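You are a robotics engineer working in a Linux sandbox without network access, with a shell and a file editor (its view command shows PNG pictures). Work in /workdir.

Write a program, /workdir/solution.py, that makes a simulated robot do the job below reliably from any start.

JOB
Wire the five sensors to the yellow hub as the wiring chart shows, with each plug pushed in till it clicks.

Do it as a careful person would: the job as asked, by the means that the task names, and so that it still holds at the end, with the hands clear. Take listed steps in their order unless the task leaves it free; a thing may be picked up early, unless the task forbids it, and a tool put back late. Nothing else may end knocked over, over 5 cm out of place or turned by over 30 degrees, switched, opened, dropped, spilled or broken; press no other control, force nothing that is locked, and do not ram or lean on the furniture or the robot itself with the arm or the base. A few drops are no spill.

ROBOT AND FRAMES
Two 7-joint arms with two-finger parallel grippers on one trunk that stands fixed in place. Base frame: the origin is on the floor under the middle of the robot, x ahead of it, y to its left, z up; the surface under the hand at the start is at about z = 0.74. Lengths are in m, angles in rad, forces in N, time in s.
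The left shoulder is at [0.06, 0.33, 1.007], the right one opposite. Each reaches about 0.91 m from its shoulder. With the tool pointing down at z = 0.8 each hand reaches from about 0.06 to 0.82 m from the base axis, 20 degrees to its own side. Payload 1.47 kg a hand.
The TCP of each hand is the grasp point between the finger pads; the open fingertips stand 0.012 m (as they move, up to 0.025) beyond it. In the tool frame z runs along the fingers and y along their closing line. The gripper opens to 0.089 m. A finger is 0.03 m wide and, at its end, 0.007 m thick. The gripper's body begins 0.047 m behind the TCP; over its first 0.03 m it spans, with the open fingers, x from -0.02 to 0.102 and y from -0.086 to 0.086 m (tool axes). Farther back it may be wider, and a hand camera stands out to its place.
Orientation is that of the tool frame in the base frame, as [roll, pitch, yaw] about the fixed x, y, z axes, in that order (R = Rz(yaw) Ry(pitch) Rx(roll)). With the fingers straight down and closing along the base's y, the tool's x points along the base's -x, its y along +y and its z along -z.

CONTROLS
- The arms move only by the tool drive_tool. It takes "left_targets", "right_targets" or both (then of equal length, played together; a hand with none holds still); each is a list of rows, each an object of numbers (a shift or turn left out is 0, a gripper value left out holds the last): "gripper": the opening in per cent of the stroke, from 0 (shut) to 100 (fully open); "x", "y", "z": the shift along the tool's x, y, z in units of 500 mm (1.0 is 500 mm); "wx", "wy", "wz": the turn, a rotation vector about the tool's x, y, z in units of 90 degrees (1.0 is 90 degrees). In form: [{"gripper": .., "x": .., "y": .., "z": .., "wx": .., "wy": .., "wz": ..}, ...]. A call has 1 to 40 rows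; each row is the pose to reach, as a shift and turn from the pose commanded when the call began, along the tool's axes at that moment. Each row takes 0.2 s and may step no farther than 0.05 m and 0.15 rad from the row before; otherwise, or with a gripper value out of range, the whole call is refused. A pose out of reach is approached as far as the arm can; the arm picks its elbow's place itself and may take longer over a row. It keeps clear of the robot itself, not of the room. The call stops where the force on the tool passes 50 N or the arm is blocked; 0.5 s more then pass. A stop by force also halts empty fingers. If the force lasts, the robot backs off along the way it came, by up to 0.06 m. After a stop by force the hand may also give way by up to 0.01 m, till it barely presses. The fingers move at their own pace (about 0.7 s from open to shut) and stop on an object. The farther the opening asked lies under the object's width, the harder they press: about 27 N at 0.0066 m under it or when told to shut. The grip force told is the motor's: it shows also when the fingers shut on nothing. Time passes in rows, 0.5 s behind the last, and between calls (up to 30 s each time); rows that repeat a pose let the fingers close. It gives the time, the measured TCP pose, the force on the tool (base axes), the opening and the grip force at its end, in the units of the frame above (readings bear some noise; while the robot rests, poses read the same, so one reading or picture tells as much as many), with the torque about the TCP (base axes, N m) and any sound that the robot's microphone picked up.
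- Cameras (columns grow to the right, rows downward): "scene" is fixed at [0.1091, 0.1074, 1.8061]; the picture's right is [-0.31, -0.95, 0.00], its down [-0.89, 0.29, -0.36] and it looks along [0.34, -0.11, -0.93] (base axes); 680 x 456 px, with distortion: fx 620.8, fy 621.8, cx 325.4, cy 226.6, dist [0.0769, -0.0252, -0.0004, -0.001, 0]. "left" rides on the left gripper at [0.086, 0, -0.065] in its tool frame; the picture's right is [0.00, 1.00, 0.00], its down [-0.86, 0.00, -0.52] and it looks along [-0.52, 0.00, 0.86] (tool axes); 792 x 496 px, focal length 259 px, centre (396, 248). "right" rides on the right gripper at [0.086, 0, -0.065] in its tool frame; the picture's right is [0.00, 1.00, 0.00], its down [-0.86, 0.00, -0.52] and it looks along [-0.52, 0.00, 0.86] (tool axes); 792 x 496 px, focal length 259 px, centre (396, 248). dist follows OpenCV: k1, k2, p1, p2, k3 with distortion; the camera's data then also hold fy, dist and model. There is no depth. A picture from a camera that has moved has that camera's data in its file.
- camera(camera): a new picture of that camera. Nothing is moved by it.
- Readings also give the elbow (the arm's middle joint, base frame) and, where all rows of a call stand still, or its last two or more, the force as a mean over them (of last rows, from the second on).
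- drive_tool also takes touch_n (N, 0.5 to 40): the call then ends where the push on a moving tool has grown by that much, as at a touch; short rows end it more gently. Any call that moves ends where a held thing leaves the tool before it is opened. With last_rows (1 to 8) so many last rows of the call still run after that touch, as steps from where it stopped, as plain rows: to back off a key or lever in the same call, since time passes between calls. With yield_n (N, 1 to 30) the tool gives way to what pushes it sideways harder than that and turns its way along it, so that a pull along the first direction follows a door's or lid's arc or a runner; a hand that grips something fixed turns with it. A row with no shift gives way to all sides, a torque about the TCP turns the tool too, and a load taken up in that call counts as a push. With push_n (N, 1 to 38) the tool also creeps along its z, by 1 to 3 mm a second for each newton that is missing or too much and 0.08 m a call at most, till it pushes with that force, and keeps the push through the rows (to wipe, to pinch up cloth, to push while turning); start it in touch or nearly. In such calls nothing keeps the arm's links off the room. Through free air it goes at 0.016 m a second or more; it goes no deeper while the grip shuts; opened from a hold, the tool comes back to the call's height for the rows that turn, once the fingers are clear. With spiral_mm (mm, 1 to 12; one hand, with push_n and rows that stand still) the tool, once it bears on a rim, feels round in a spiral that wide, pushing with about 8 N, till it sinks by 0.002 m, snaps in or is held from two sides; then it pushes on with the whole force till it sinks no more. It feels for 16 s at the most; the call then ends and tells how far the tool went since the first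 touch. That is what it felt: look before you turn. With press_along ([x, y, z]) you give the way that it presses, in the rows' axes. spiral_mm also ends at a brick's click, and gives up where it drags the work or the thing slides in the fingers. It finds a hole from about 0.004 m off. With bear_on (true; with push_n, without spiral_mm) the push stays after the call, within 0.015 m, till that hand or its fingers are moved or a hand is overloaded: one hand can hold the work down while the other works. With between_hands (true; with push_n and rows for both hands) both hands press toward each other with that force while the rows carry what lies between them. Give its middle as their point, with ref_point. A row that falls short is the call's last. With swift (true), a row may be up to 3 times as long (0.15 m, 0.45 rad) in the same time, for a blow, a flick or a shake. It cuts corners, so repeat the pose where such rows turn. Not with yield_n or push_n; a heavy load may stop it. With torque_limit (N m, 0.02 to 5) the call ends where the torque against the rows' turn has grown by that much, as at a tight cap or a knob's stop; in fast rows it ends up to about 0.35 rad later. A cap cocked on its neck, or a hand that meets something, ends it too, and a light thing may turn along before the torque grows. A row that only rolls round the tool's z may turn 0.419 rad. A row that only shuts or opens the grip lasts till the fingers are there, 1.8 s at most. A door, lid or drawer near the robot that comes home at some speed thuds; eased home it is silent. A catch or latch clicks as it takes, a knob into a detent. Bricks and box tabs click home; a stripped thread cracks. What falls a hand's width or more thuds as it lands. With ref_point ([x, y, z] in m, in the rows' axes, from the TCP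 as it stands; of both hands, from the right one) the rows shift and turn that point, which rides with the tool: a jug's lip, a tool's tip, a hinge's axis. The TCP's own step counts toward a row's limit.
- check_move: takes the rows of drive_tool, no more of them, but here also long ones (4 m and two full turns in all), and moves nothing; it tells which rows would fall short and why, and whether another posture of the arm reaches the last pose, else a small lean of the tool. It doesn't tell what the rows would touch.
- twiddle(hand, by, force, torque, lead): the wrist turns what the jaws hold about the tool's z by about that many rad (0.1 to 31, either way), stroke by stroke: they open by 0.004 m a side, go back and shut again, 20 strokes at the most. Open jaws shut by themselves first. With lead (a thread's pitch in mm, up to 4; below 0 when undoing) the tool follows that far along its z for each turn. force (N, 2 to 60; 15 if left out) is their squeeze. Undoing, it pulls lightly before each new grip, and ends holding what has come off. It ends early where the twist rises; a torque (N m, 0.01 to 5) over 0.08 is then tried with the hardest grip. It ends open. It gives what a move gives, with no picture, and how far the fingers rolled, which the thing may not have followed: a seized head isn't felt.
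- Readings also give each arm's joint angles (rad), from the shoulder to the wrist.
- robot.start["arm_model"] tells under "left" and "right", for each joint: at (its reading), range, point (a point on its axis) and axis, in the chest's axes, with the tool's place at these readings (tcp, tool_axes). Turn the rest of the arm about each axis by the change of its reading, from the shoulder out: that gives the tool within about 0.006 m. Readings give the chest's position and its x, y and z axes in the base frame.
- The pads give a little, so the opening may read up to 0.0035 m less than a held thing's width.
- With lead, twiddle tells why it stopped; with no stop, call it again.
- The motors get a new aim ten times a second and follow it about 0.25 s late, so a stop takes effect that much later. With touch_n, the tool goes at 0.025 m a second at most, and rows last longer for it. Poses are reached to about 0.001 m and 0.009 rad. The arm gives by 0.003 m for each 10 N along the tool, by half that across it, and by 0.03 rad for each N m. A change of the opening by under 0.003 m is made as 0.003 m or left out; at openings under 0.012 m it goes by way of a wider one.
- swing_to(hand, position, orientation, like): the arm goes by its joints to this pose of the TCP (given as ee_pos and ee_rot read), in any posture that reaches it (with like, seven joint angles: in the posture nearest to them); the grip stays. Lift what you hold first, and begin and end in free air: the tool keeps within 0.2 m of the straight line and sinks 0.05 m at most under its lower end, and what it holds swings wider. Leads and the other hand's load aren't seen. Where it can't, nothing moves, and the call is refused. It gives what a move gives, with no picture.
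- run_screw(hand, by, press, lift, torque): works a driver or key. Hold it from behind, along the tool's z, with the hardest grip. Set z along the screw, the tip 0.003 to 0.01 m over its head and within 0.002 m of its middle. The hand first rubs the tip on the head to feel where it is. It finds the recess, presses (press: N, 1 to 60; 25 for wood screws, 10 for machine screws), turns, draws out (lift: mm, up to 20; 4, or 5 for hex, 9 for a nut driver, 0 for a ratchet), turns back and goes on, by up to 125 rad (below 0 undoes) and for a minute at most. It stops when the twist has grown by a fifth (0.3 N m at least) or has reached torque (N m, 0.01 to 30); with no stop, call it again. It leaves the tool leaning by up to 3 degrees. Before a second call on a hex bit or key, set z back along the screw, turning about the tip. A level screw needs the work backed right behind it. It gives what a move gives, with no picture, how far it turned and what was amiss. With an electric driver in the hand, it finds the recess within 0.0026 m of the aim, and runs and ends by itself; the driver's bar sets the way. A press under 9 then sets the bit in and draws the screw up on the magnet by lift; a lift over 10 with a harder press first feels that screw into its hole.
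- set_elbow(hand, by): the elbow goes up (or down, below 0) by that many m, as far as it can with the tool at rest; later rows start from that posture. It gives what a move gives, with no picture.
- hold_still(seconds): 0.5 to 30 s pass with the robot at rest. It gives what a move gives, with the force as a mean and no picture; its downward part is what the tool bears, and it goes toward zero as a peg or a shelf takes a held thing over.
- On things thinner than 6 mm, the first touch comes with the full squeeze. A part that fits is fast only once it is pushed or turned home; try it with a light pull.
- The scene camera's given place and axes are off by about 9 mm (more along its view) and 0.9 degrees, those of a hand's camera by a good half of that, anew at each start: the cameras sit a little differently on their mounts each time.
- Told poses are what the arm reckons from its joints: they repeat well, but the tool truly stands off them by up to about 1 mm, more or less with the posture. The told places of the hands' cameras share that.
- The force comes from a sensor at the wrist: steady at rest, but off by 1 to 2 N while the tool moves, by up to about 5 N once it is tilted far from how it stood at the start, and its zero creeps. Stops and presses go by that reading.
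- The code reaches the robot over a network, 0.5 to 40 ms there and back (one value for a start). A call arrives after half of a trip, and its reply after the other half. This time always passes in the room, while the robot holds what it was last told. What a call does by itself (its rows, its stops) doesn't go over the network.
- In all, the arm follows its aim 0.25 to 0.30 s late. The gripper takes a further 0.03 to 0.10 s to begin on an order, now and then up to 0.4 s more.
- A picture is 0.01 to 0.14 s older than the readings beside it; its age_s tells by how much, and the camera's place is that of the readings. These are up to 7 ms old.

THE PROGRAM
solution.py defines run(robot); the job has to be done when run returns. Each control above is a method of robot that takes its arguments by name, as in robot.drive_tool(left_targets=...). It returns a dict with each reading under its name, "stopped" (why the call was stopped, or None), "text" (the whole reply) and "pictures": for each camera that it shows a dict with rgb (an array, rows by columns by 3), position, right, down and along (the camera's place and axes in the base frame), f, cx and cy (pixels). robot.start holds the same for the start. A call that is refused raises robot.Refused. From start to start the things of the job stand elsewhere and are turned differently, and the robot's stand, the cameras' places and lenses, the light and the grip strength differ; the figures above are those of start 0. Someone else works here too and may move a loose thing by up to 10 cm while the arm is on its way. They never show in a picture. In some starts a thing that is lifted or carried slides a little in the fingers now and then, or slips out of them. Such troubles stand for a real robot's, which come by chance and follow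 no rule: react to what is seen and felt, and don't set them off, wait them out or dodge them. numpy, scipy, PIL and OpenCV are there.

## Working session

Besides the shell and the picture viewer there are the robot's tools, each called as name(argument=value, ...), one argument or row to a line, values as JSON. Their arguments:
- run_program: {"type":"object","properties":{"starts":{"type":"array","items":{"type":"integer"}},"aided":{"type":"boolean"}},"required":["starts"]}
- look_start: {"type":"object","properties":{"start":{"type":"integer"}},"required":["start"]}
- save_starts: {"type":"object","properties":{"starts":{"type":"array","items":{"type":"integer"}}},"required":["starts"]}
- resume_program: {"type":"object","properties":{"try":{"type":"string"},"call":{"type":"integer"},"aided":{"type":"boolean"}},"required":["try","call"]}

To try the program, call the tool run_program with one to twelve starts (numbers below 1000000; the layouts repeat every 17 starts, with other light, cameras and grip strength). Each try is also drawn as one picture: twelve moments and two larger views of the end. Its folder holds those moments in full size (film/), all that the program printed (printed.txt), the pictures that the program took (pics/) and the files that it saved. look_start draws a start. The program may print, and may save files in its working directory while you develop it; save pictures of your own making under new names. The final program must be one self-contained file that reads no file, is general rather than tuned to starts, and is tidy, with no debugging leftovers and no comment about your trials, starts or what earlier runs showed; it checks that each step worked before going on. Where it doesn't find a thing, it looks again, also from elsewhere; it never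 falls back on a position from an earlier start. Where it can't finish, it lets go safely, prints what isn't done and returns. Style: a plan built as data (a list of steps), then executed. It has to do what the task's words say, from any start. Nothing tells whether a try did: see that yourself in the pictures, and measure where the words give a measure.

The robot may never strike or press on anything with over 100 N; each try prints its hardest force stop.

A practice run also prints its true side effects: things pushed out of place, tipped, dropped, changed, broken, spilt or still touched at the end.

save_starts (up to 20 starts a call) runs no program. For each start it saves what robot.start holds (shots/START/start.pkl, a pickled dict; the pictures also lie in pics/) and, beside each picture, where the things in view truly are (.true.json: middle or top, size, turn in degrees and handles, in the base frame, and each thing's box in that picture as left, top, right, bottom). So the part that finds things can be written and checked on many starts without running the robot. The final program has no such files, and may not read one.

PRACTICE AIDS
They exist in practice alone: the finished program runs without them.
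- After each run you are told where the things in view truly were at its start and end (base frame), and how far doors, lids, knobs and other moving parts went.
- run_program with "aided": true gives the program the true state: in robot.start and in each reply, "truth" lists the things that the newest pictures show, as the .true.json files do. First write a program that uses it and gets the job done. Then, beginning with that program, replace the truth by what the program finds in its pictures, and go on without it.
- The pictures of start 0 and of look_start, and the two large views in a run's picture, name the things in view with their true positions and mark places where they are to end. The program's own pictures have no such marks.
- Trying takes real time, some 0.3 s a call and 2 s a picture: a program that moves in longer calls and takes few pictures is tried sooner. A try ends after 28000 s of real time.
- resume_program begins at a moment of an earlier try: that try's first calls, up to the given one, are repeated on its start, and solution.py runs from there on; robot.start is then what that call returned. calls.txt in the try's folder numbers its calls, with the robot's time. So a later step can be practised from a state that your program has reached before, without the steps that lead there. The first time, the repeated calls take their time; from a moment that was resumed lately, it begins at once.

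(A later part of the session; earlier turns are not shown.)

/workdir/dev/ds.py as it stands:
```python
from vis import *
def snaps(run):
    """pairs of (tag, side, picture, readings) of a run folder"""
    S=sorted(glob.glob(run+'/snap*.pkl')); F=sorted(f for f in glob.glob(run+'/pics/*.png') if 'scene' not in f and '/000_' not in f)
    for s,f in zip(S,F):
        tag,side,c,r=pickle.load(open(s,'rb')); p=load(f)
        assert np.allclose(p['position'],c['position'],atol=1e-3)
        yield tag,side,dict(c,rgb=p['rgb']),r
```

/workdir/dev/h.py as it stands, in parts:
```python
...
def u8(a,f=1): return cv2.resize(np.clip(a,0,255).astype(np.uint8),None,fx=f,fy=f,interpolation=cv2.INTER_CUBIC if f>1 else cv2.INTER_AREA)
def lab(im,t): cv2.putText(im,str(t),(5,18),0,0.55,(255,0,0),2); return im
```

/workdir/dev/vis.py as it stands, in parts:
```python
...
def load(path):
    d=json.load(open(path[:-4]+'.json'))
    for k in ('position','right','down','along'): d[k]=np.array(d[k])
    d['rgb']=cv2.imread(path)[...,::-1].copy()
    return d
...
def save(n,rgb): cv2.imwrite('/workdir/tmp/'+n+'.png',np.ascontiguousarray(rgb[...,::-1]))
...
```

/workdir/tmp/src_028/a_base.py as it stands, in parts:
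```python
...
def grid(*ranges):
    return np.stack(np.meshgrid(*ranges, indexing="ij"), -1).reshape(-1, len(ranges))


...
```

```bash
cd /workdir; ls runs/028_start214; ls runs/028_start214/pics | wc -l; ls runs/028_start214/pics | grep png | tr '\n' ' ' | cut -c1-4000; head -c 1500 runs/028_start214/calls.txt; cat dev/h.py dev/vis.py
```

```text
calls.txt
film
film.png
pics
printed.txt
solution.py
382
000_left.png 000_right.png 000_scene.png 004_right.png 009_left.png 012_left.png 014_left.png 019_right.png 021_right.png 023_right.png 026_right.png 028_left.png 031_left.png 033_left.png 037_left.png 044_left.png 047_left.png 078_left.png 081_left.png 086_right.png 1000_left.png 1003_left.png 100_right.png 1016_left.png 1018_left.png 1021_left.png 1034_left.png 1036_left.png 103_right.png 1041_left.png 1043_left.png 1047_left.png 1049_left.png 1053_left.png 1055_left.png 1058_left.png 1067_left.png 1069_left.png 1094_right.png 1096_right.png 1101_left.png 1103_left.png 1107_left.png 1109_left.png 1111_left.png 1113_left.png 1129_right.png 1131_right.png 1135_left.png 1137_left.png 1140_left.png 1150_left.png 1156_left.png 1158_left.png 1184_right.png 1186_right.png 131_right.png 133_right.png 137_right.png 147_right.png 150_right.png 177_right.png 179_right.png 183_right.png 193_right.png 195_right.png 223_left.png 225_left.png 229_left.png 235_left.png 238_left.png 262_left.png 264_left.png 269_right.png 281_right.png 283_right.png 287_right.png 289_right.png 306_right.png 308_right.png 312_left.png 314_left.png 316_left.png 318_left.png 323_left.png 337_left.png 339_left.png 343_right.png 355_left.png 357_left.png 361_left.png 370_left.png 374_left.png 400_left.png 402_left.png 407_right.png 419_right.png 421_right.png 425_right.png 440_left.png 442_left.png 446_left.png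 448_left.png 452_right.png 463_right.png 465_right.png 469_right.png 484_left.png 486_left.png 490_left.png 492_left.png 494_left.png 496_left.png 498_left.png 500_left.png 516_right.png 518_right.png 522_left.png 525_left.png 528_left.png 539_left.png 541_left.png 568_left.png 570_left.png 573_left.png 583_left.png 585_left.png 613_left.png 615_left.png 620_right.png 629_right.png 631_right.png 658_right.png 660_right.png 663_right.png 673_right.png 675_right.png 678_right.png 684_right.png 688_right.png 712_right.png 714_right.png 717_right.png 726_right.png 730_right.png 755_right.png 757_right.png 762_left.png 764_left.png 768_left.png 770_left.png 787_right.png 789_right.png 793_left.png 795_left.png 798_left.png 813_left.png 815_left.png 818_left.png 824_left.png 826_left.png 854_right.png 856_right.png 861_left.png 863_left.png 867_left.png 869_left.png 873_left.png 875_left.png 879_left.png 881_left.png 885_left.png 887_left.png 904_right.png 906_right.png 910_left.png 912_left.png 915_left.png 923_left.png 925_left.png 954_right.png 956_right.png 961_left.png 963_left.png 967_left.png 969_left.png 973_left.png 975_left.png 991_right.png 993_right.png 998_left.png 
1 3.9 s swing_to
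2 6.0 s swing_to
3 6.0 s camera
4 8.1 s drive_tool
5 11.4 s swing_to
6 14.6 s swing_to
7 14.7 s camera
8 16.5 s swing_to
9 16.5 s camera
10 17.8 s swing_to
11 17.9 s camera
12 18.6 s drive_tool
13 21.2 s swing_to
14 25.0 s swing_to
15 25.1 s camera
16 26.9 s swing_to
17 26.9 s camera
18 28.3 s swing_to
19 28.3 s camera
20 31.9 s swing_to
21 31.9 s camera
22 36.1 s swing_to
23 36.1 s camera
24 38.8 s swing_to
25 38.8 s camera
26 40.3 s drive_tool
27 40.3 s camera
28 48.3 s swing_to
29 49.2 s drive_tool
30 49.2 s camera
31 51.8 s drive_tool
32 54.0 s drive_tool
33 54.9 s drive_tool
34 56.8 s drive_tool
35 57.7 s drive_tool
36 57.7 s camera
37 62.7 s drive_tool
38 62.8 s camera
39 64.1 s drive_tool
40 66.7 s drive_tool
41 67.4 s drive_tool
42 68.2 s drive_tool
43 68.9 s drive_tool
44 69.7 s drive_tool
45 70.4 s drive_tool
46 71.2 s drive_tool
47 71.9 s drive_tool
48 72.7 s drive_tool
49 73.4 s drive_tool
50 74.1 s drive_tool
51 74.9 s drive_tool
52 75.6 s drive_tool
53 76.4 s drive_tool
54 77.1 s drive_tool
55 77.9 s drive_tool
56 78.6 s drive_tool
57 79.3 s drive_tool
58 80.1 s drive_tool
59 81.5 s drive_tool
60 82.8 s drive_tool
61 88.3 s drive_tool
62 89.9 s drive_tool
63 92.5 s swing_to
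64 93.3 s drive_tool
65 93.3 s camera
66 95.5 s drive_tool
67 95.5 s camera
68 103.3 s swing_to
69 105.5 s swing_to
70 106.4 s drive_tool
71 106.4 s camera
72 109.4 s drive_tool
73 111.7 s drive_tool
74 113.4 s drive_tool
75 114.4 s drive_tool
76 115.7 s drive_tool
77 117.3 simport pickle,json,time,os,glob,sys
for _f in sorted(glob.glob('/workdir/dev/src/[a-g]*_*.py')): exec(compile(open(_f).read(),_f,'exec'))
np.set_printoptions(linewidth=220,suppress=True,precision=3)
import vis
def truth(i):
    T={}
    for n in ('scene','left','right'):
        for t in json.load(open(f'/workdir/shots/{i%17}/pics/000_{n}.true.json'))['things']: T[(t['name'],tuple(t['centre']))]=t
    return list(T.values())
BOARDS={0:(.545,-.05),1:(.595,0),2:(.595,-.15),3:(.695,0),4:(.595,0),5:(.595,-.05),6:(.695,0),7:(.595,0),8:(.695,0),9:(.645,-.1),10:(.645,-.15),11:(.545,-.05),12:(.695,-.1),13:(.595,-.1),14:(.745,-.15),15:(.695,-.1),16:(.595,-.1)}
from ds import snaps
HUES=dict(yellow=-83,orange=-48,green=-145,purple=66.6,blue=126)
def num(run): return int(run.split('start')[1])
def runs(n): return sorted(glob.glob(f'/workdir/runs/{n}_start*'),key=num)
def views(run):
    for tag,side,c,r in snaps(run):
        tool=np.array(r[side+'_ee_pos']),Rotation.from_euler('xyz',r[side+'_ee_rot']).as_matrix()
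        yield tag,View(c,tool,r['mount'],r['cast']),r['board'] and Board(*r['board']),r
def pic(run,n):
    """snapshot number n (1-based) of a run folder such as '020_start54'"""
    run='/workdir/runs/'+run; F=sorted((f for f in glob.glob(run+'/pics/*.png') if 'scene' not in f and '/000_' not in f),key=lambda f:int(os.path.basename(f).split('_')[0]))
    tag,side,c,r=pickle.load(open(f'{run}/snap{n:03d}.pkl','rb')); p=vis.load(F[n-1]); assert np.allclose(p['position'],c['position'],atol=1e-3)
    tool=np.array(r[side+'_ee_pos']),Rotation.from_euler('xyz',r[side+'_ee_rot']).as_matrix()
    v=View(dict(c,rgb=p['rgb']),tool,r['mount'],r['cast']); v.r=r; v.tag=tag; v.board=r['board'] and Board(*r['board']); v.file=F[n-1]
    return v
def u8(a,f=1): return cv2.resize(np.clip(a,0,255).astype(np.uint8),None,fx=f,fy=f,interpolation=cv2.INTER_CUBIC if f>1 else cv2.INTER_AREA)
def lab(im,t): cv2.putText(im,str(t),(5,18),0,0.55,(255,0,0),2); return im
import numpy as np, cv2, json, pickle, glob
def load(path):
    d=json.load(open(path[:-4]+'.json'))
    for k in ('position','right','down','along'): d[k]=np.array(d[k])
    d['rgb']=cv2.imread(path)[...,::-1].copy()
    return d
def proj(c,P):
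    q=np.asarray(P,float)-c['position']
    z=q@c['along']
    return np.stack([c['cx']+c['f']*(q@c['right'])/z,c['cy']+c['f']*(q@c['down'])/z],-1)
def ray(c,uv):
    uv=np.asarray(uv,float)
    return c['along']+((uv[...,0]-c['cx'])/c['f'])[...,None]*c['right']+((uv[...,1]-c['cy'])/c['f'])[...,None]*c['down']
def onz(c,uv,z):
    d=ray(c,uv); return c['position']+d*((z-c['position'][2])/d[...,2])[...,None]
def tri(obs):
    A=np.zeros((3,3));b=np.zeros(3)
    for c,uv in obs:
        d=ray(c,uv);d/=np.linalg.norm(d);M=np.eye(3)-np.outer(d,d);A+=M;b+=M@c['position']
    P=np.linalg.solve(A,b)
    return P,[np.round(proj(c,P)-uv,1) for c,uv in obs]
def plane(c,o,ex,ey,w,h,s):
    u,v=np.meshgrid((np.arange(int(w/s))+.5)*s-w/2,(np.arange(int(h/s))+.5)*s-h/2)
    P=np.array(o)+u[...,None]*np.array(ex)+v[...,None]*np.array(ey)
    uv=proj(c,P).astype(np.float32)
    return cv2.remap(c['rgb'],uv[...,0],uv[...,1],cv2.INTER_CUBIC)
def save(n,rgb): cv2.imwrite('/workdir/tmp/'+n+'.png',np.ascontiguousarray(rgb[...,::-1]))
def grid(ims,n):
    ims=list(ims); h=max(i.shape[0] for i in ims); w=max(i.shape[1] for i in ims)
    ims=[np.pad(i,((0,h-i.shape[0]),(0,w-i.shape[1]),(0,0))) for i in ims]
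    while len(ims)%n: ims.append(np.zeros_like(ims[0]))
    return np.vstack([np.hstack(ims[k:k+n]) for k in range(0,len(ims),n)])
```

```bash
cd /workdir; cat dev/src/d4_plugs.py dev/src/d1_view.py; cat dev/src/z_head.py
```

```text
# ---------------------------------------------------------------- finding plugs

def plug_pattern():
    """Sample points of a plug: distance from the tip, offset sideways and toward the eye, and weights."""
    body, tail = np.arange(24.5, 40, 2.5), [49, 52, 55]
    groups = [(grid(body, [-6, -3, 0, 3, 6], [7.5]), 0.30, 0), (grid([24.5], [-4, 0, 4], [7.5]), 0.15, 0),
              (grid(tail, [-1, 1], [3]), 0.15, 0), (grid([44], [-3.5, 3.5], [5.5]), 0.05, 0),
              (grid([21.3], [-4, 0, 4], [7.5]), -0.15, 0), (grid([13, 16, 19], [-5, 0, 5], [7.5]), -0.15, 0),
              (grid(body, [-9.5, 9.5], [7.5]), -0.25, 0), (grid(tail, [-5.5, 5.5], [3]), -0.15, 0),
              (grid([2, 5, 8], [-2.5, 2.5], [4.5]), -0.1, 0.15), (grid([2, 5], [-8, 8], [4.5]), 0, -0.1)]
    s, side, radius = np.vstack([points for points, _, _ in groups]).T / 1000
    weights = np.vstack([np.tile([colour, dark], (len(points), 1)) / len(points) for points, colour, dark in groups])
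    return s, side, np.sqrt(np.maximum(radius ** 2 - side ** 2, 0)), weights.T / 0.8


PATTERN = plug_pattern()


def posed(params):
    """Plugs from rows of the body's x, y, z, heading and rise."""
    way = level(params[..., 3]) * np.cos(params[..., 4:]) + UP * np.sin(params[..., 4:])
    return Plug(params[..., :3] + 0.033 * way, way)


def plug_score(views, hue):
    """A function that rates rows of plug parameters by how well the views bear them out, up to about 1."""
    s, side, toward, weights = PATTERN
    masks = [(cv2.GaussianBlur(view.coloured(hue), (0, 0), 0.8),
              np.clip((np.percentile(view.light[::4, ::4], 75) - view.light - 0.2) / 0.5, 0, 1)) for view in views]

    def score(params):
        plugs, total = posed(params), 0
        for view, images in zip(views, masks):
            across = unit(np.cross(plugs.way, view.place - params[:, :3]))[:, None]
            way = plugs.way[:, None]
            points = plugs.tip[:, None] - s[:, None] * way + side[:, None] * across + toward[:, None] * np.cross(across, way)
            total = total + sum(view.sample(image, points) @ weight for image, weight in zip(images, weights))
        return total / len(views)
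    return score


def blobs(view, hue):
    """Pixels in the middle of patches of this hue that are about as thick as a plug's body near the table."""
    mask = cv2.morphologyEx((view.coloured(hue) > 0.4).astype(np.uint8), cv2.MORPH_CLOSE, np.ones((3, 3)))
    thickness = cv2.GaussianBlur(cv2.distanceTransform(mask, cv2.DIST_L2, 5), (0, 0), 1)
    pixels = np.argwhere((thickness > 2.2) & (thickness == cv2.dilate(thickness, np.ones((9, 9)))))[:, ::-1]
    depth = (view.on_level(pixels, TABLE + PLUG_RADIUS) - view.place) @ view.axes[:, 2]
    radius = thickness[pixels[:, 1], pixels[:, 0]] * depth / view.focal
    return pixels[(radius > 0.0045) & (radius < 0.0125) & (depth < 0.6)]


def distinct(plugs):
    kept = []
    for plug in sorted(plugs, key=lambda plug: -plug.match):
        if all(np.linalg.norm(plug.at(0.033) - other.at(0.033)) > 0.0125 for other in kept):
            kept.append(plug)
    return kept


def fit_plug(score, trials, steps):
    """The plug that fits best, starting from the best of the trials."""
    params, match = climb(score, trials[score(trials).argmax()], steps, 3)
    return replace(posed(params), match=match)


FLAT_STEPS, FREE_STEPS = [0.0012, 0.0012, 0, 0.08, 0], [0.0012, 0.0012, 0.002, 0.08, 0.12]


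def plug_trials(middles, rises):
    turns = grid(HEADINGS, rises, [-0.004, 0, 0.004])
    return np.vstack([np.column_stack([middle + turns[:, 2:] * level(turns[:, 0]), turns[:, :2]]) for middle in middles])


def lying_plugs(view, hue, board):
    """The plugs of this hue that seem to lie flat on the table, each with the hue that it shows, the surest first."""
    score, plugs = plug_score([view], hue), []
    for middle in view.on_level(blobs(view, hue), TABLE + PLUG_RADIUS):
        if board.gap(middle) > 0:
            plug = fit_plug(score, plug_trials([middle], [0]), FLAT_STEPS)
            plug.hue = np.angle(view.sample(view.chroma, plug.at(np.array([0.028, 0.033, 0.038])) + 0.005 * UP).mean())
            plugs.append(plug)
    return distinct([plug for plug in plugs if plug.match > 0.55])


def leads_in(view, board):
    """The leads that lie in a view with both of their plugs."""
    hues = {round(plug.hue, 1) for hue in np.radians(np.arange(0, 360, 15)) for plug in lying_plugs(view, hue, board)}
    plugs, leads = distinct([plug for hue in hues for plug in lying_plugs(view, hue, board)]), []
    while plugs:
        alike = [plug for plug in plugs if abs(wrap(plug.hue - plugs[0].hue)) < 0.25]
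        plugs = [plug for plug in plugs if plug not in alike]
        if len(alike) > 1 and alike[0].match + alike[1].match > 1.36:
            leads.append(Lead(alike[0].hue + wrap(alike[1].hue - alike[0].hue) / 2, alike[:2]))
    return leads


def plugs_in_space(views, hue, board, seated):
    """The plugs of this hue but the seated ones that two views agree on, wherever they lie or hang, the surest first."""
    likeness, plugs, done = plug_score(views, hue), [], []

    def score(params):
        ends = posed(params[:, None]).at(np.array([NUT[0], 0.042]))
        return likeness(params) - 25 * np.maximum(board.floor(ends) + PLUG_RADIUS - 0.001 - ends[..., 2], 0).sum(1)

    heights = TABLE + PLUG_RADIUS + np.arange(0, 0.085, 0.004)
    for view, other in (views, views[::-1]):
        mask = cv2.GaussianBlur(other.coloured(hue), (0, 0), 2.5)
        for pixel in blobs(view, hue):
            middles = view.on_level(pixel, heights[:, None])
            if any(np.linalg.norm(middles[:, None] - plug.balls()[2:, :3], axis=2).min() < 0.01 for plug in seated):
                continue
            agreement = other.sample(mask, middles)
            best = np.argsort(-agreement)[:4]
            if agreement.max() < 0.6 or any(np.linalg.norm(middles[best[0]] - middle) < 0.007 for middle in done):
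                continue
            done.append(middles[best[0]])
            plug = fit_plug(score, plug_trials(middles[best], np.radians([-80, -55, -30, -12, 0, 12, 30])), FREE_STEPS)
            if plug.middle[2] < TABLE + 0.014 and board.gap(plug.at(np.array([0, 0.05]))).min() > 0:
                flat = fit_plug(score, plug_trials(middles[:1], [0]), FLAT_STEPS)
                plug = flat if flat.match > plug.match - 0.06 else plug
            if 0.4 < plug.match < 0.75 and board.gap(middles[0]) > 0:  # two plugs that touch make a single patch
                ring = middles[0] + PLUG_RADIUS * level(HEADINGS[::6])
                plugs += [fit_plug(score, plug_trials([middle], [0]), FLAT_STEPS) for middle in ring]
            plugs.append(plug)
    return distinct([plug for plug in plugs if plug.match > (0.55 if plug.flat else 0.62)])


def closer_look(view, hue, plug):
    """A plug's pose made more exact by a near view, or None where it is not as expected."""
    start = np.r_[plug.at(0.033), bearing(plug.way), np.arcsin(plug.way[2])]
    trials = start + grid(*[spread(-0.006, 0.006, 0.003)] * 2, [0], [-0.15, 0, 0.15], [0])
    seen = fit_plug(plug_score([view], hue), trials, FLAT_STEPS)
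    return seen if seen.match > 0.5 and np.linalg.norm(seen.middle - plug.middle) < 0.008 else None


def covered_spots(views, hue, board):
    """Points of the table beside the board that show this hue in all the views."""
    points = board.world(grid(spread(-0.26, 0.2, 0.002), spread(-0.6, 0.6, 0.002), [TABLE + 0.003]))
    points = points[np.min([view.sample(view.coloured(hue, 0.15), points) for view in views], axis=0) > 0.25]
    return np.unique(np.round(points[board.gap(points) > 0] / 0.004), axis=0) * 0.004


def held_plug(view, hue, expected):
    """The plug in the fingers, in tool axes, from where its coloured body begins; None if that does not show."""
    place, axes = view.tool
    plug, step = Plug(place + axes @ expected.tip, axes @ expected.way), 0.0002
    middle = plug.at(NUT[1]) + PLUG_RADIUS * np.cross(axes[:, 1], plug.way)
    image, _ = view.patch((view.chroma * np.exp(-1j * hue)).real, middle, -plug.way, axes[:, 1], (0.022, 0.0045), step)
    profile = np.median(image, axis=1)
    slide = edge(profile, step, 0, 0.0135, 0.0008)
    if slide is None:
        return None
    k = round(len(profile) / 2 + slide / step)
    if profile[k + 10:k + 40].mean() - profile[k - 40:k - 10].mean() < 0.35:
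        return None
    return Plug(expected.at(slide), expected.way)


def nose_excess(view, held):
    """How much too long the held plug's dark nose looks against the table, as it does when it is pitched up."""
    place, axes = view.tool
    way, step = axes @ held.way, 0.0002
    rim = place + axes @ held.at(-0.003) - 0.0045 * np.cross(axes[:, 1], way)
    image, _ = view.patch(view.red, rim, way, axes[:, 1], (0.012, 0.002), step)
    return edge(np.log(np.median(image, axis=1) + 25), step, 0.001, 0.008, 0.0005) or 0.0


def shows_plug(view, hue, plug):
    return view.sample(view.coloured(hue), plug.at(np.linspace(0.026, 0.04, 6))).mean() > 0.4


def socket_hole(view, top):
    """Where the socket's dark hole shows inside its bright ring, or None."""
    step, ahead, left = 0.0002, level(0.0), level(np.pi / 2)
    image, points = view.patch(view.light, top, ahead, left, (0.0102, 0.0102), step)
    u, v = np.mgrid[-31:32, -31:32] * step
    radius, sector = np.hypot(u, v), np.floor(np.arctan2(v, u) / np.pi * 2) % 4
    contrasts = []
    for k in range(4):
        hole, ring = ((sector == k) & (np.abs(radius - middle) < 0.0007) for middle in (0.0039, 0.0055))
        contrasts.append(cv2.matchTemplate(image, (ring / ring.sum() - hole / hole.sum()).astype(np.float32), cv2.TM_CCORR))
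    fit = np.mean(contrasts, 0) + np.min(contrasts, 0)
    i, j = np.unravel_index(fit.argmax(), fit.shape)
    return points[31 + i, 31 + j] if np.min(contrasts, 0)[i, j] > 0.06 else None


# ---------------------------------------------------------------- pictures

FREE_ROWS = 278  # the fingers never show above this row of a hand camera's picture


class View:
    """A hand camera's picture with the pose it was taken from; mount corrects how the camera sits."""

    def __init__(self, picture, tool=None, mount=np.zeros(6), neutral=np.zeros(2)):
        self.rgb = np.asarray(picture["rgb"], np.float32)
        self.told_place = np.array(picture["position"], float)
        self.told_axes = np.column_stack([picture[name] for name in ("right", "down", "along")])
        self.focal, self.centre = picture["f"], np.array([picture["cx"], picture["cy"]], float)
        self.tool, self.neutral = tool, neutral
        self.remount(mount)

    def remount(self, mount):
        self.place, self.axes = self.told_place + self.told_axes @ mount[:3], self.told_axes @ turn(mount[3:])
        return self

    def project(self, points):
        local = (points - self.place) @ self.axes
        return self.centre + self.focal * local[..., :2] / np.maximum(local[..., 2:], 1e-4)

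    def rays(self, pixels):
        """Directions through pixels, scaled to unit depth."""
        flat = (np.asarray(pixels, float) - self.centre) / self.focal
        return flat @ self.axes[:, :2].T + self.axes[:, 2]

    def on_level(self, pixels, z):
        rays = self.rays(pixels)
        return self.place + rays * (z - self.place[2]) / np.minimum(rays[..., 2:], -1e-3)

    def shows(self, points, rows=FREE_ROWS):
        pixels = self.project(points)
        return ((pixels > 2) & (pixels < [self.rgb.shape[1] - 3, rows])).all(-1)

    def sample(self, image, points):
        return map_coordinates(image, np.moveaxis(self.project(points)[..., ::-1], -1, 0), order=1)

    def patch(self, image, middle, first, second, halves, step):
        """A rectified piece of a plane, and its points."""
        a, b = (np.arange(-round(half / step), round(half / step) + 1) * step for half in halves)
        points = middle + a[:, None, None] * first + b[:, None] * second
        return self.sample(image, points), points

    @cached_property
    def red(self):
        return np.ascontiguousarray(self.rgb[..., 0])

    @cached_property
    def white(self):
        return self.rgb.min(2)

    @cached_property
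    def logs(self):
        return np.log(cv2.GaussianBlur(self.rgb, (0, 0), 0.6) + 10)

    @cached_property
    def light(self):
        return self.logs.mean(2)

    @cached_property
    def chroma(self):
        """Red and blue against green, as complex numbers: the angle is the hue, the size the vividness."""
        cast = self.logs[..., ::2] - self.logs[..., 1:2] - self.neutral.astype(np.float32)
        return cast[..., 0] + 1j * cast[..., 1]

    def coloured(self, hue, least=0.2):
        """From 0 to 1: how surely each pixel has this hue."""
        turned = self.chroma * np.complex64(np.exp(-1j * hue))
        return np.clip((turned.real - least) / 0.3, 0, 1) * np.clip((0.42 - np.abs(np.angle(turned))) / 0.2, 0, 1)


def table_cast(view):
    """The chroma halfway between the table's and plain grey, from a view in which the table prevails."""
    logs = view.logs[view.light > np.percentile(view.light, 60)]
    return np.median(logs[:, ::2] - logs[:, 1:2], axis=0) + [-0.03, 0.07]


def edge(profile, step, around, reach, blur):
    """The offset from a profile's middle of its steepest rise within reach of around, or None."""
    slope = gaussian_filter1d(profile, blur / step, order=1)
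    offsets = (np.arange(len(slope)) - (len(slope) - 1) / 2) * step
    inside = np.flatnonzero(np.abs(offsets - around) < reach)
    k = inside[slope[inside].argmax()]
    if k in (inside[0], inside[-1]) or slope[k] <= 0:
        return None
    return offsets[k] + 0.5 * step * (slope[k - 1] - slope[k + 1]) / (slope[k - 1] - 2 * slope[k] + slope[k + 1])


import time, pickle, traceback
np.set_printoptions(linewidth=220,suppress=True,precision=3)
_log=open('log.txt','w')
def log(*a): _log.write(' '.join(map(str,a))+'\n'); _log.flush()
T0=time.time(); NS=[0]
_snap=Cell.snap
def snap(s,arm):
    import sys
    rep=arm.call('camera',camera=arm.side); NS[0]+=1; f=sys._getframe(1); tag=f.f_code.co_name+'<'+f.f_back.f_code.co_name
    if 'truth' in rep: s.readings['truth']=rep['truth']
    log(f"  pic {NS[0]} t={s.readings['clock']:.0f} wall={time.time()-T0:.0f}",tag,arm.side,arm.place,np.degrees(angles(arm.axes)).round(),'q',np.round(arm.joints,1))
    extra=dict(mount=arm.mount,cast=arm.cast,board=s.board and (s.board.x,s.board.y,s.board.yaw))
    pickle.dump((tag,arm.side,{k:v for k,v in rep['pictures'][arm.side].items() if k!='rgb'},{k:v for k,v in s.readings.items() if k not in('pictures','text','arm_model')}|extra),open(f'snap{NS[0]:03d}.pkl','wb'))
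    return View(rep['pictures'][arm.side],(arm.place,arm.axes),arm.mount,arm.cast)
Cell.snap=snap
def print(*a):
    import sys,re
    log('>>',*[re.sub(r'plug the lead between .* into ','',str(x)) for x in a])
    e=sys.exc_info()[1]
    if e is not None and not isinstance(e,Trouble): log(traceback.format_exc())
NAMES=dict(yellow=-83,orange=-48,green=-145,purple=66.6,blue=126)
JOB=[None]
def cname(hue): return min(NAMES,key=lambda n:abs(wrap(hue-np.radians(NAMES[n]))))
def tplugs(name=None): return [t for t in JOB[0].readings.get('truth',[]) if t['name'].endswith('plug') and (name is None or t['name'].startswith(name))]
def tnear(p):
    T=tplugs()
    return min(T,key=lambda t:np.linalg.norm(t['centre']-p)) if T else None
def ps(p): return f"[{p.at(0.0235)} h{np.degrees(bearing(p.way))%360:.0f} r{np.degrees(np.arcsin(p.way[2])):.0f} m{p.match:.2f}]"
def ts(t): return t and f"<{t['name'][:2]} {t['centre']} h{(t['yaw']-90)%360:.0f} t{t['tilt']}>"
_init=Cell.__init__
def init(s,robot): _init(s,robot); JOB[0]=s
Cell.__init__=init
NC=[0]; VERB=[None]
_call=Arm.call
def call(a,control,**k):
    r=_call(a,control,**k); NC[0]+=1
    st=r.get('stopped'); short='short' in r['text'] and 'short of' 
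    if VERB[0]:
        top,heading,held=VERB[0]; B=np.column_stack([level(heading),level(heading+np.pi/2),UP]); tip=a.place+a.axes@held.tip; t=tnear(tip+0.0235*UP)
        tr=t and f"true {np.round((np.array(t['centre'])-0.0235*UP-top)@B*1e3)} tilt {t['tilt']}"
        opts={n:v for n,v in k.items() if n in('touch_n','yield_n','push_n','spiral_mm')}
        log(f"     t={r['clock']:.1f} {opts} tip {np.round((tip-top)@B*1e3,1)} {tr} lean {np.degrees(angles(a.axes)[1]):.1f} F {np.round(a.read('force')@B,1)} gf {a.read('gripper_force')} {r.get('heard') or ''} {(st or '')[:150] if 'spiral_mm' in k else ''}")
    elif r.get('heard') or (st and 'touch_n' not in k): log('     !!',control,r.get('heard'),st)
    a.last=r
    return r
Arm.call=call
_go=Arm.go
def go(a,*poses,**k):
    try: _go(a,*poses,**k)
    except Trouble:
        log('     SHORT',a.place,poses[-1][0],np.degrees(angles(a.axes)),np.degrees(angles(poses[-1][1])),np.round(a.joints,2),a.last['text'][:500]); raise
Arm.go=go
def wrapm(cls,name,before=None,after=None):
    f=getattr(cls,name)
    def g(s,*a,**k):
        if before: before(s,*a,**k)
        r=f(s,*a,**k)
        if after: after(s,r,*a,**k)
        return r
    g.__name__=name; setattr(cls,name,g)
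wrapm(Survey,'find',after=lambda s,r,lead:log('  found',cname(lead.hue),*[ps(p)+str(ts(tnear(p.at(0.0235)))) for p in lead.loose],len(lead.spots)))
wrapm(Wiring,'best_route',after=lambda s,r,lead,k:log(f'  route to {k}: cost {r.cost:.1f} {r.arm.side} s{np.degrees(r.grasp.slant):.0f}'+' FLIP'*r.grasp.flipped+(' '+r.grasp.part.upper())*(r.grasp.part!='body')+' ASIDE'*bool(r.grasp.aside)+' LETGO'*r.lets_go,ps(r.plug),r.stage and ('stage '+ps(r.stage))))
_ne=nose_excess
def nose_excess(view,held):
    e=_ne(view,held); t=tnear(view.tool[0]+view.tool[1]@held.at(0.0235)); log(f"  nose {e*1e3:.1f} s={(held.tip-HEEL)@held.way*1e3:.1f}",t and t['tilt']); return e
def _closed(s,held,arm,lead,plug,slant):
    p=Plug(arm.place+arm.axes@held.tip,arm.axes@held.way); t=tnear(p.at(0.0235)); B=np.column_stack([level(bearing(p.way)),level(bearing(p.way)+np.pi/2),UP])
    log(f"  closed w={arm.read('width')} gf={arm.read('gripper_force')}  z {p.tip[2]:.4f}",t and (t['name'][:2],t['tilt']),t and np.round((t['centre']-p.at(0.0235))@B*1e3,1))
wrapm(Wiring,'settle',after=_closed); wrapm(Wiring,'pick_up',after=lambda s,r,lead,route:route.stage and _closed(s,r,route.arm,0,0,0))
def _hov(s,r,arm,lead,plug,held,socket):
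    heading,h2,top=r; B=np.column_stack([level(heading),level(heading+np.pi/2),UP])
    log(f"  hover socket {socket} heading {np.degrees(heading):.0f} slide {(held.tip-h2.tip)@held.way*1e3:.1f} hole {(top-s.board.socket(socket))@B*1e3}")
wrapm(Wiring,'hover',after=_hov)
wrapm(Wiring,'lay_down',before=lambda s,arm,held,plug,stage,q,g:log('  lay',s.board.local(stage.middle)[:2],int(np.degrees(bearing(stage.way))),np.round(q[6],1)))
_ins=Insertion.run
def insert(s):
    VERB[0]=s.top,s.heading,s.held
    n=NC[0]; t=tnear(s.tip)
    try: _ins(s)
    finally:
        VERB[0]=None; B=np.column_stack([level(s.heading),level(s.heading+np.pi/2)])
        log('  insert calls',NC[0]-n,'tilt',t and t['tilt'],'aim',s.aim is not None and np.round((s.aim-s.top[:2])@B[:2]*1e3,1),f"t={s.arm.readings['clock']:.0f}")
Insertion.run=insert
_run=run
def run(robot):
    try: _run(robot)
    except Exception: log(traceback.format_exc())
    log('END',JOB[0].readings['clock'],[(cname(l.hue),l.sockets) for l in JOB[0].leads])
    robot.camera(camera='scene')
```

```bash
cd /workdir/dev; python3 - <<'E'
from h import *
R='/workdir/runs/028_start214/pics/'
names=['306_right','312_left','400_left','440_left','484_left','568_left','762_left','768_left','861_left','961_left','1041_left','1101_left']
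ims=[lab(u8(vis.load(R+n+'.png')['rgb'][:330,130:660],1),n) for n in names]
vis.save('a',vis.grid(ims,3))
E
```

```text
(no output)
```

View /workdir/tmp/a.png

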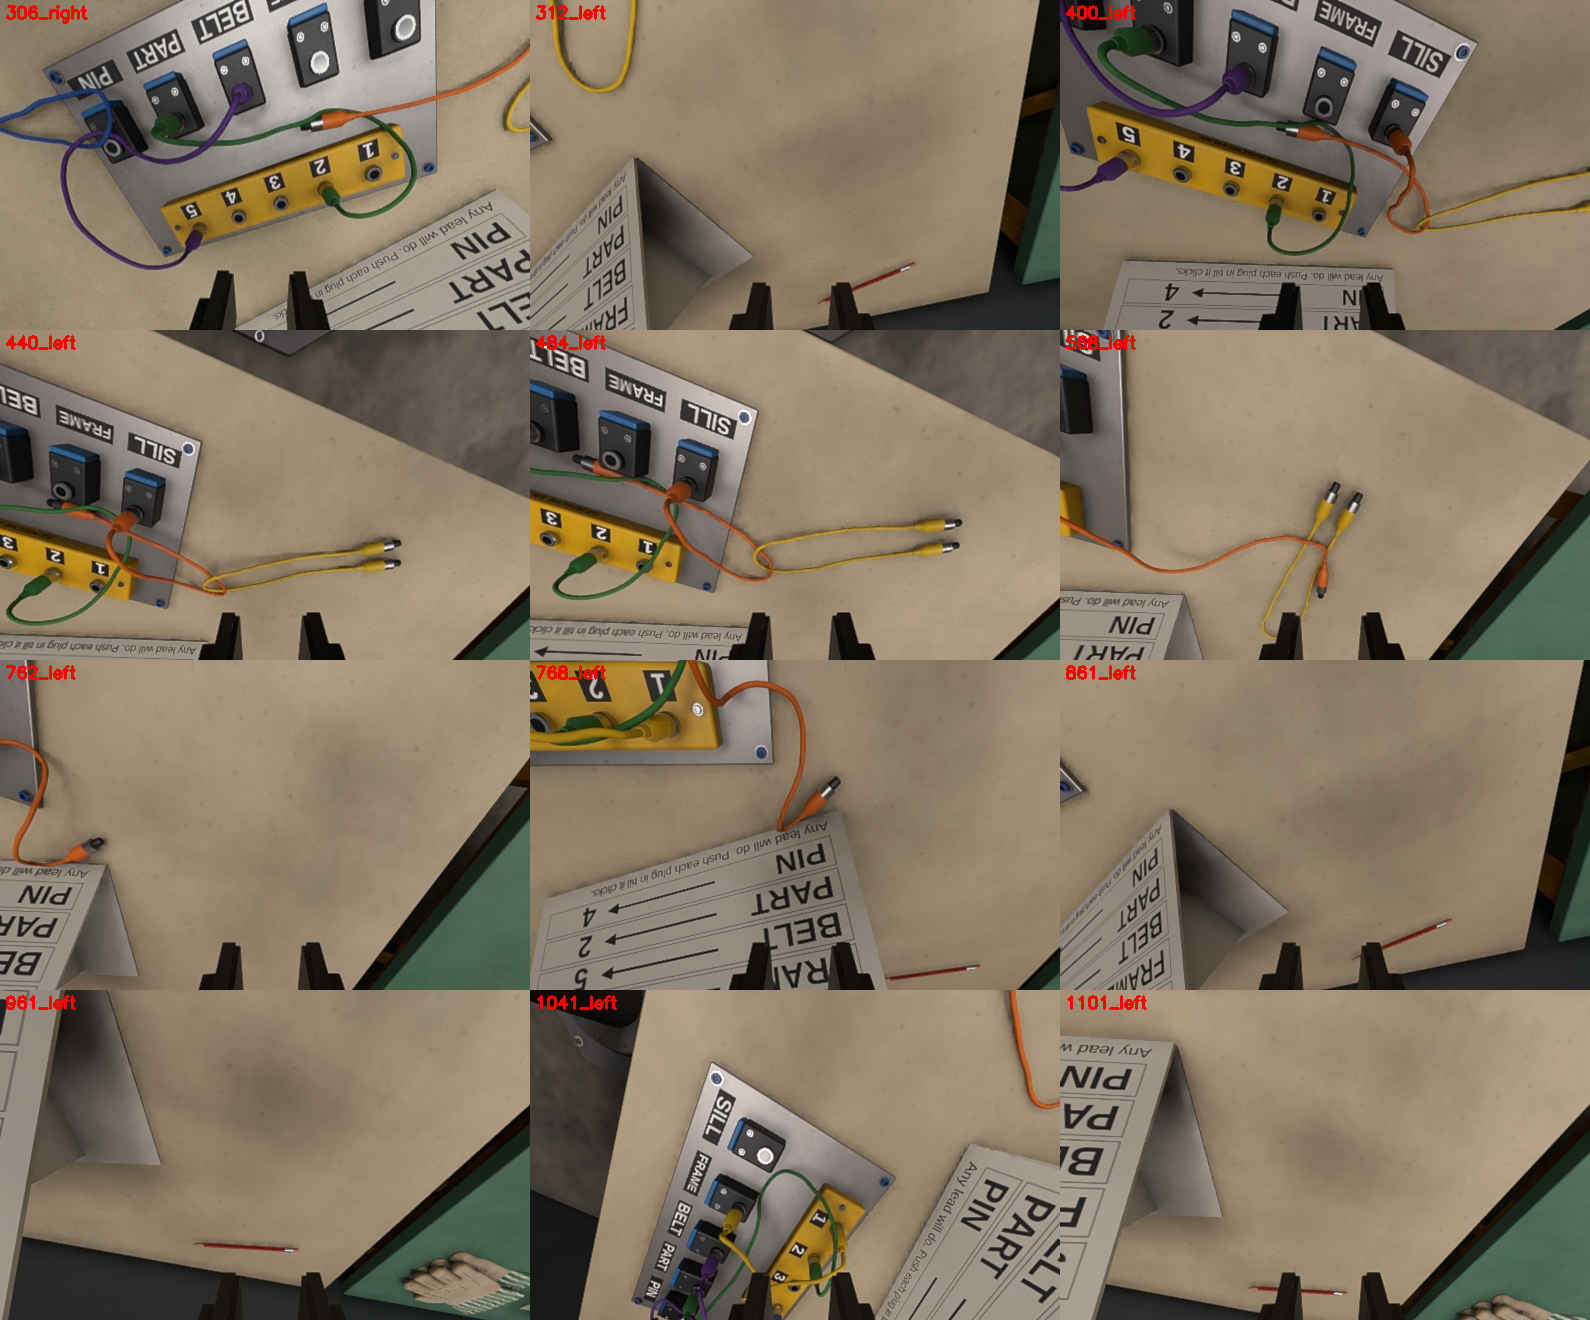

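```bash
cd /workdir/dev; python3 - <<'E'
from h import *
R='/workdir/runs/028_start214/pics/'
names=['813_left','826_left','854_right','867_left','873_left','879_left','910_left','925_left','967_left','973_left','998_left','1016_left','1047_left','1069_left','1107_left','1135_left']
ims=[lab(u8(vis.load(R+n+'.png')['rgb'][:400,100:700],0.75),n) for n in names]
vis.save('a',vis.grid(ims,4))
E
```

```text
(no output)
```

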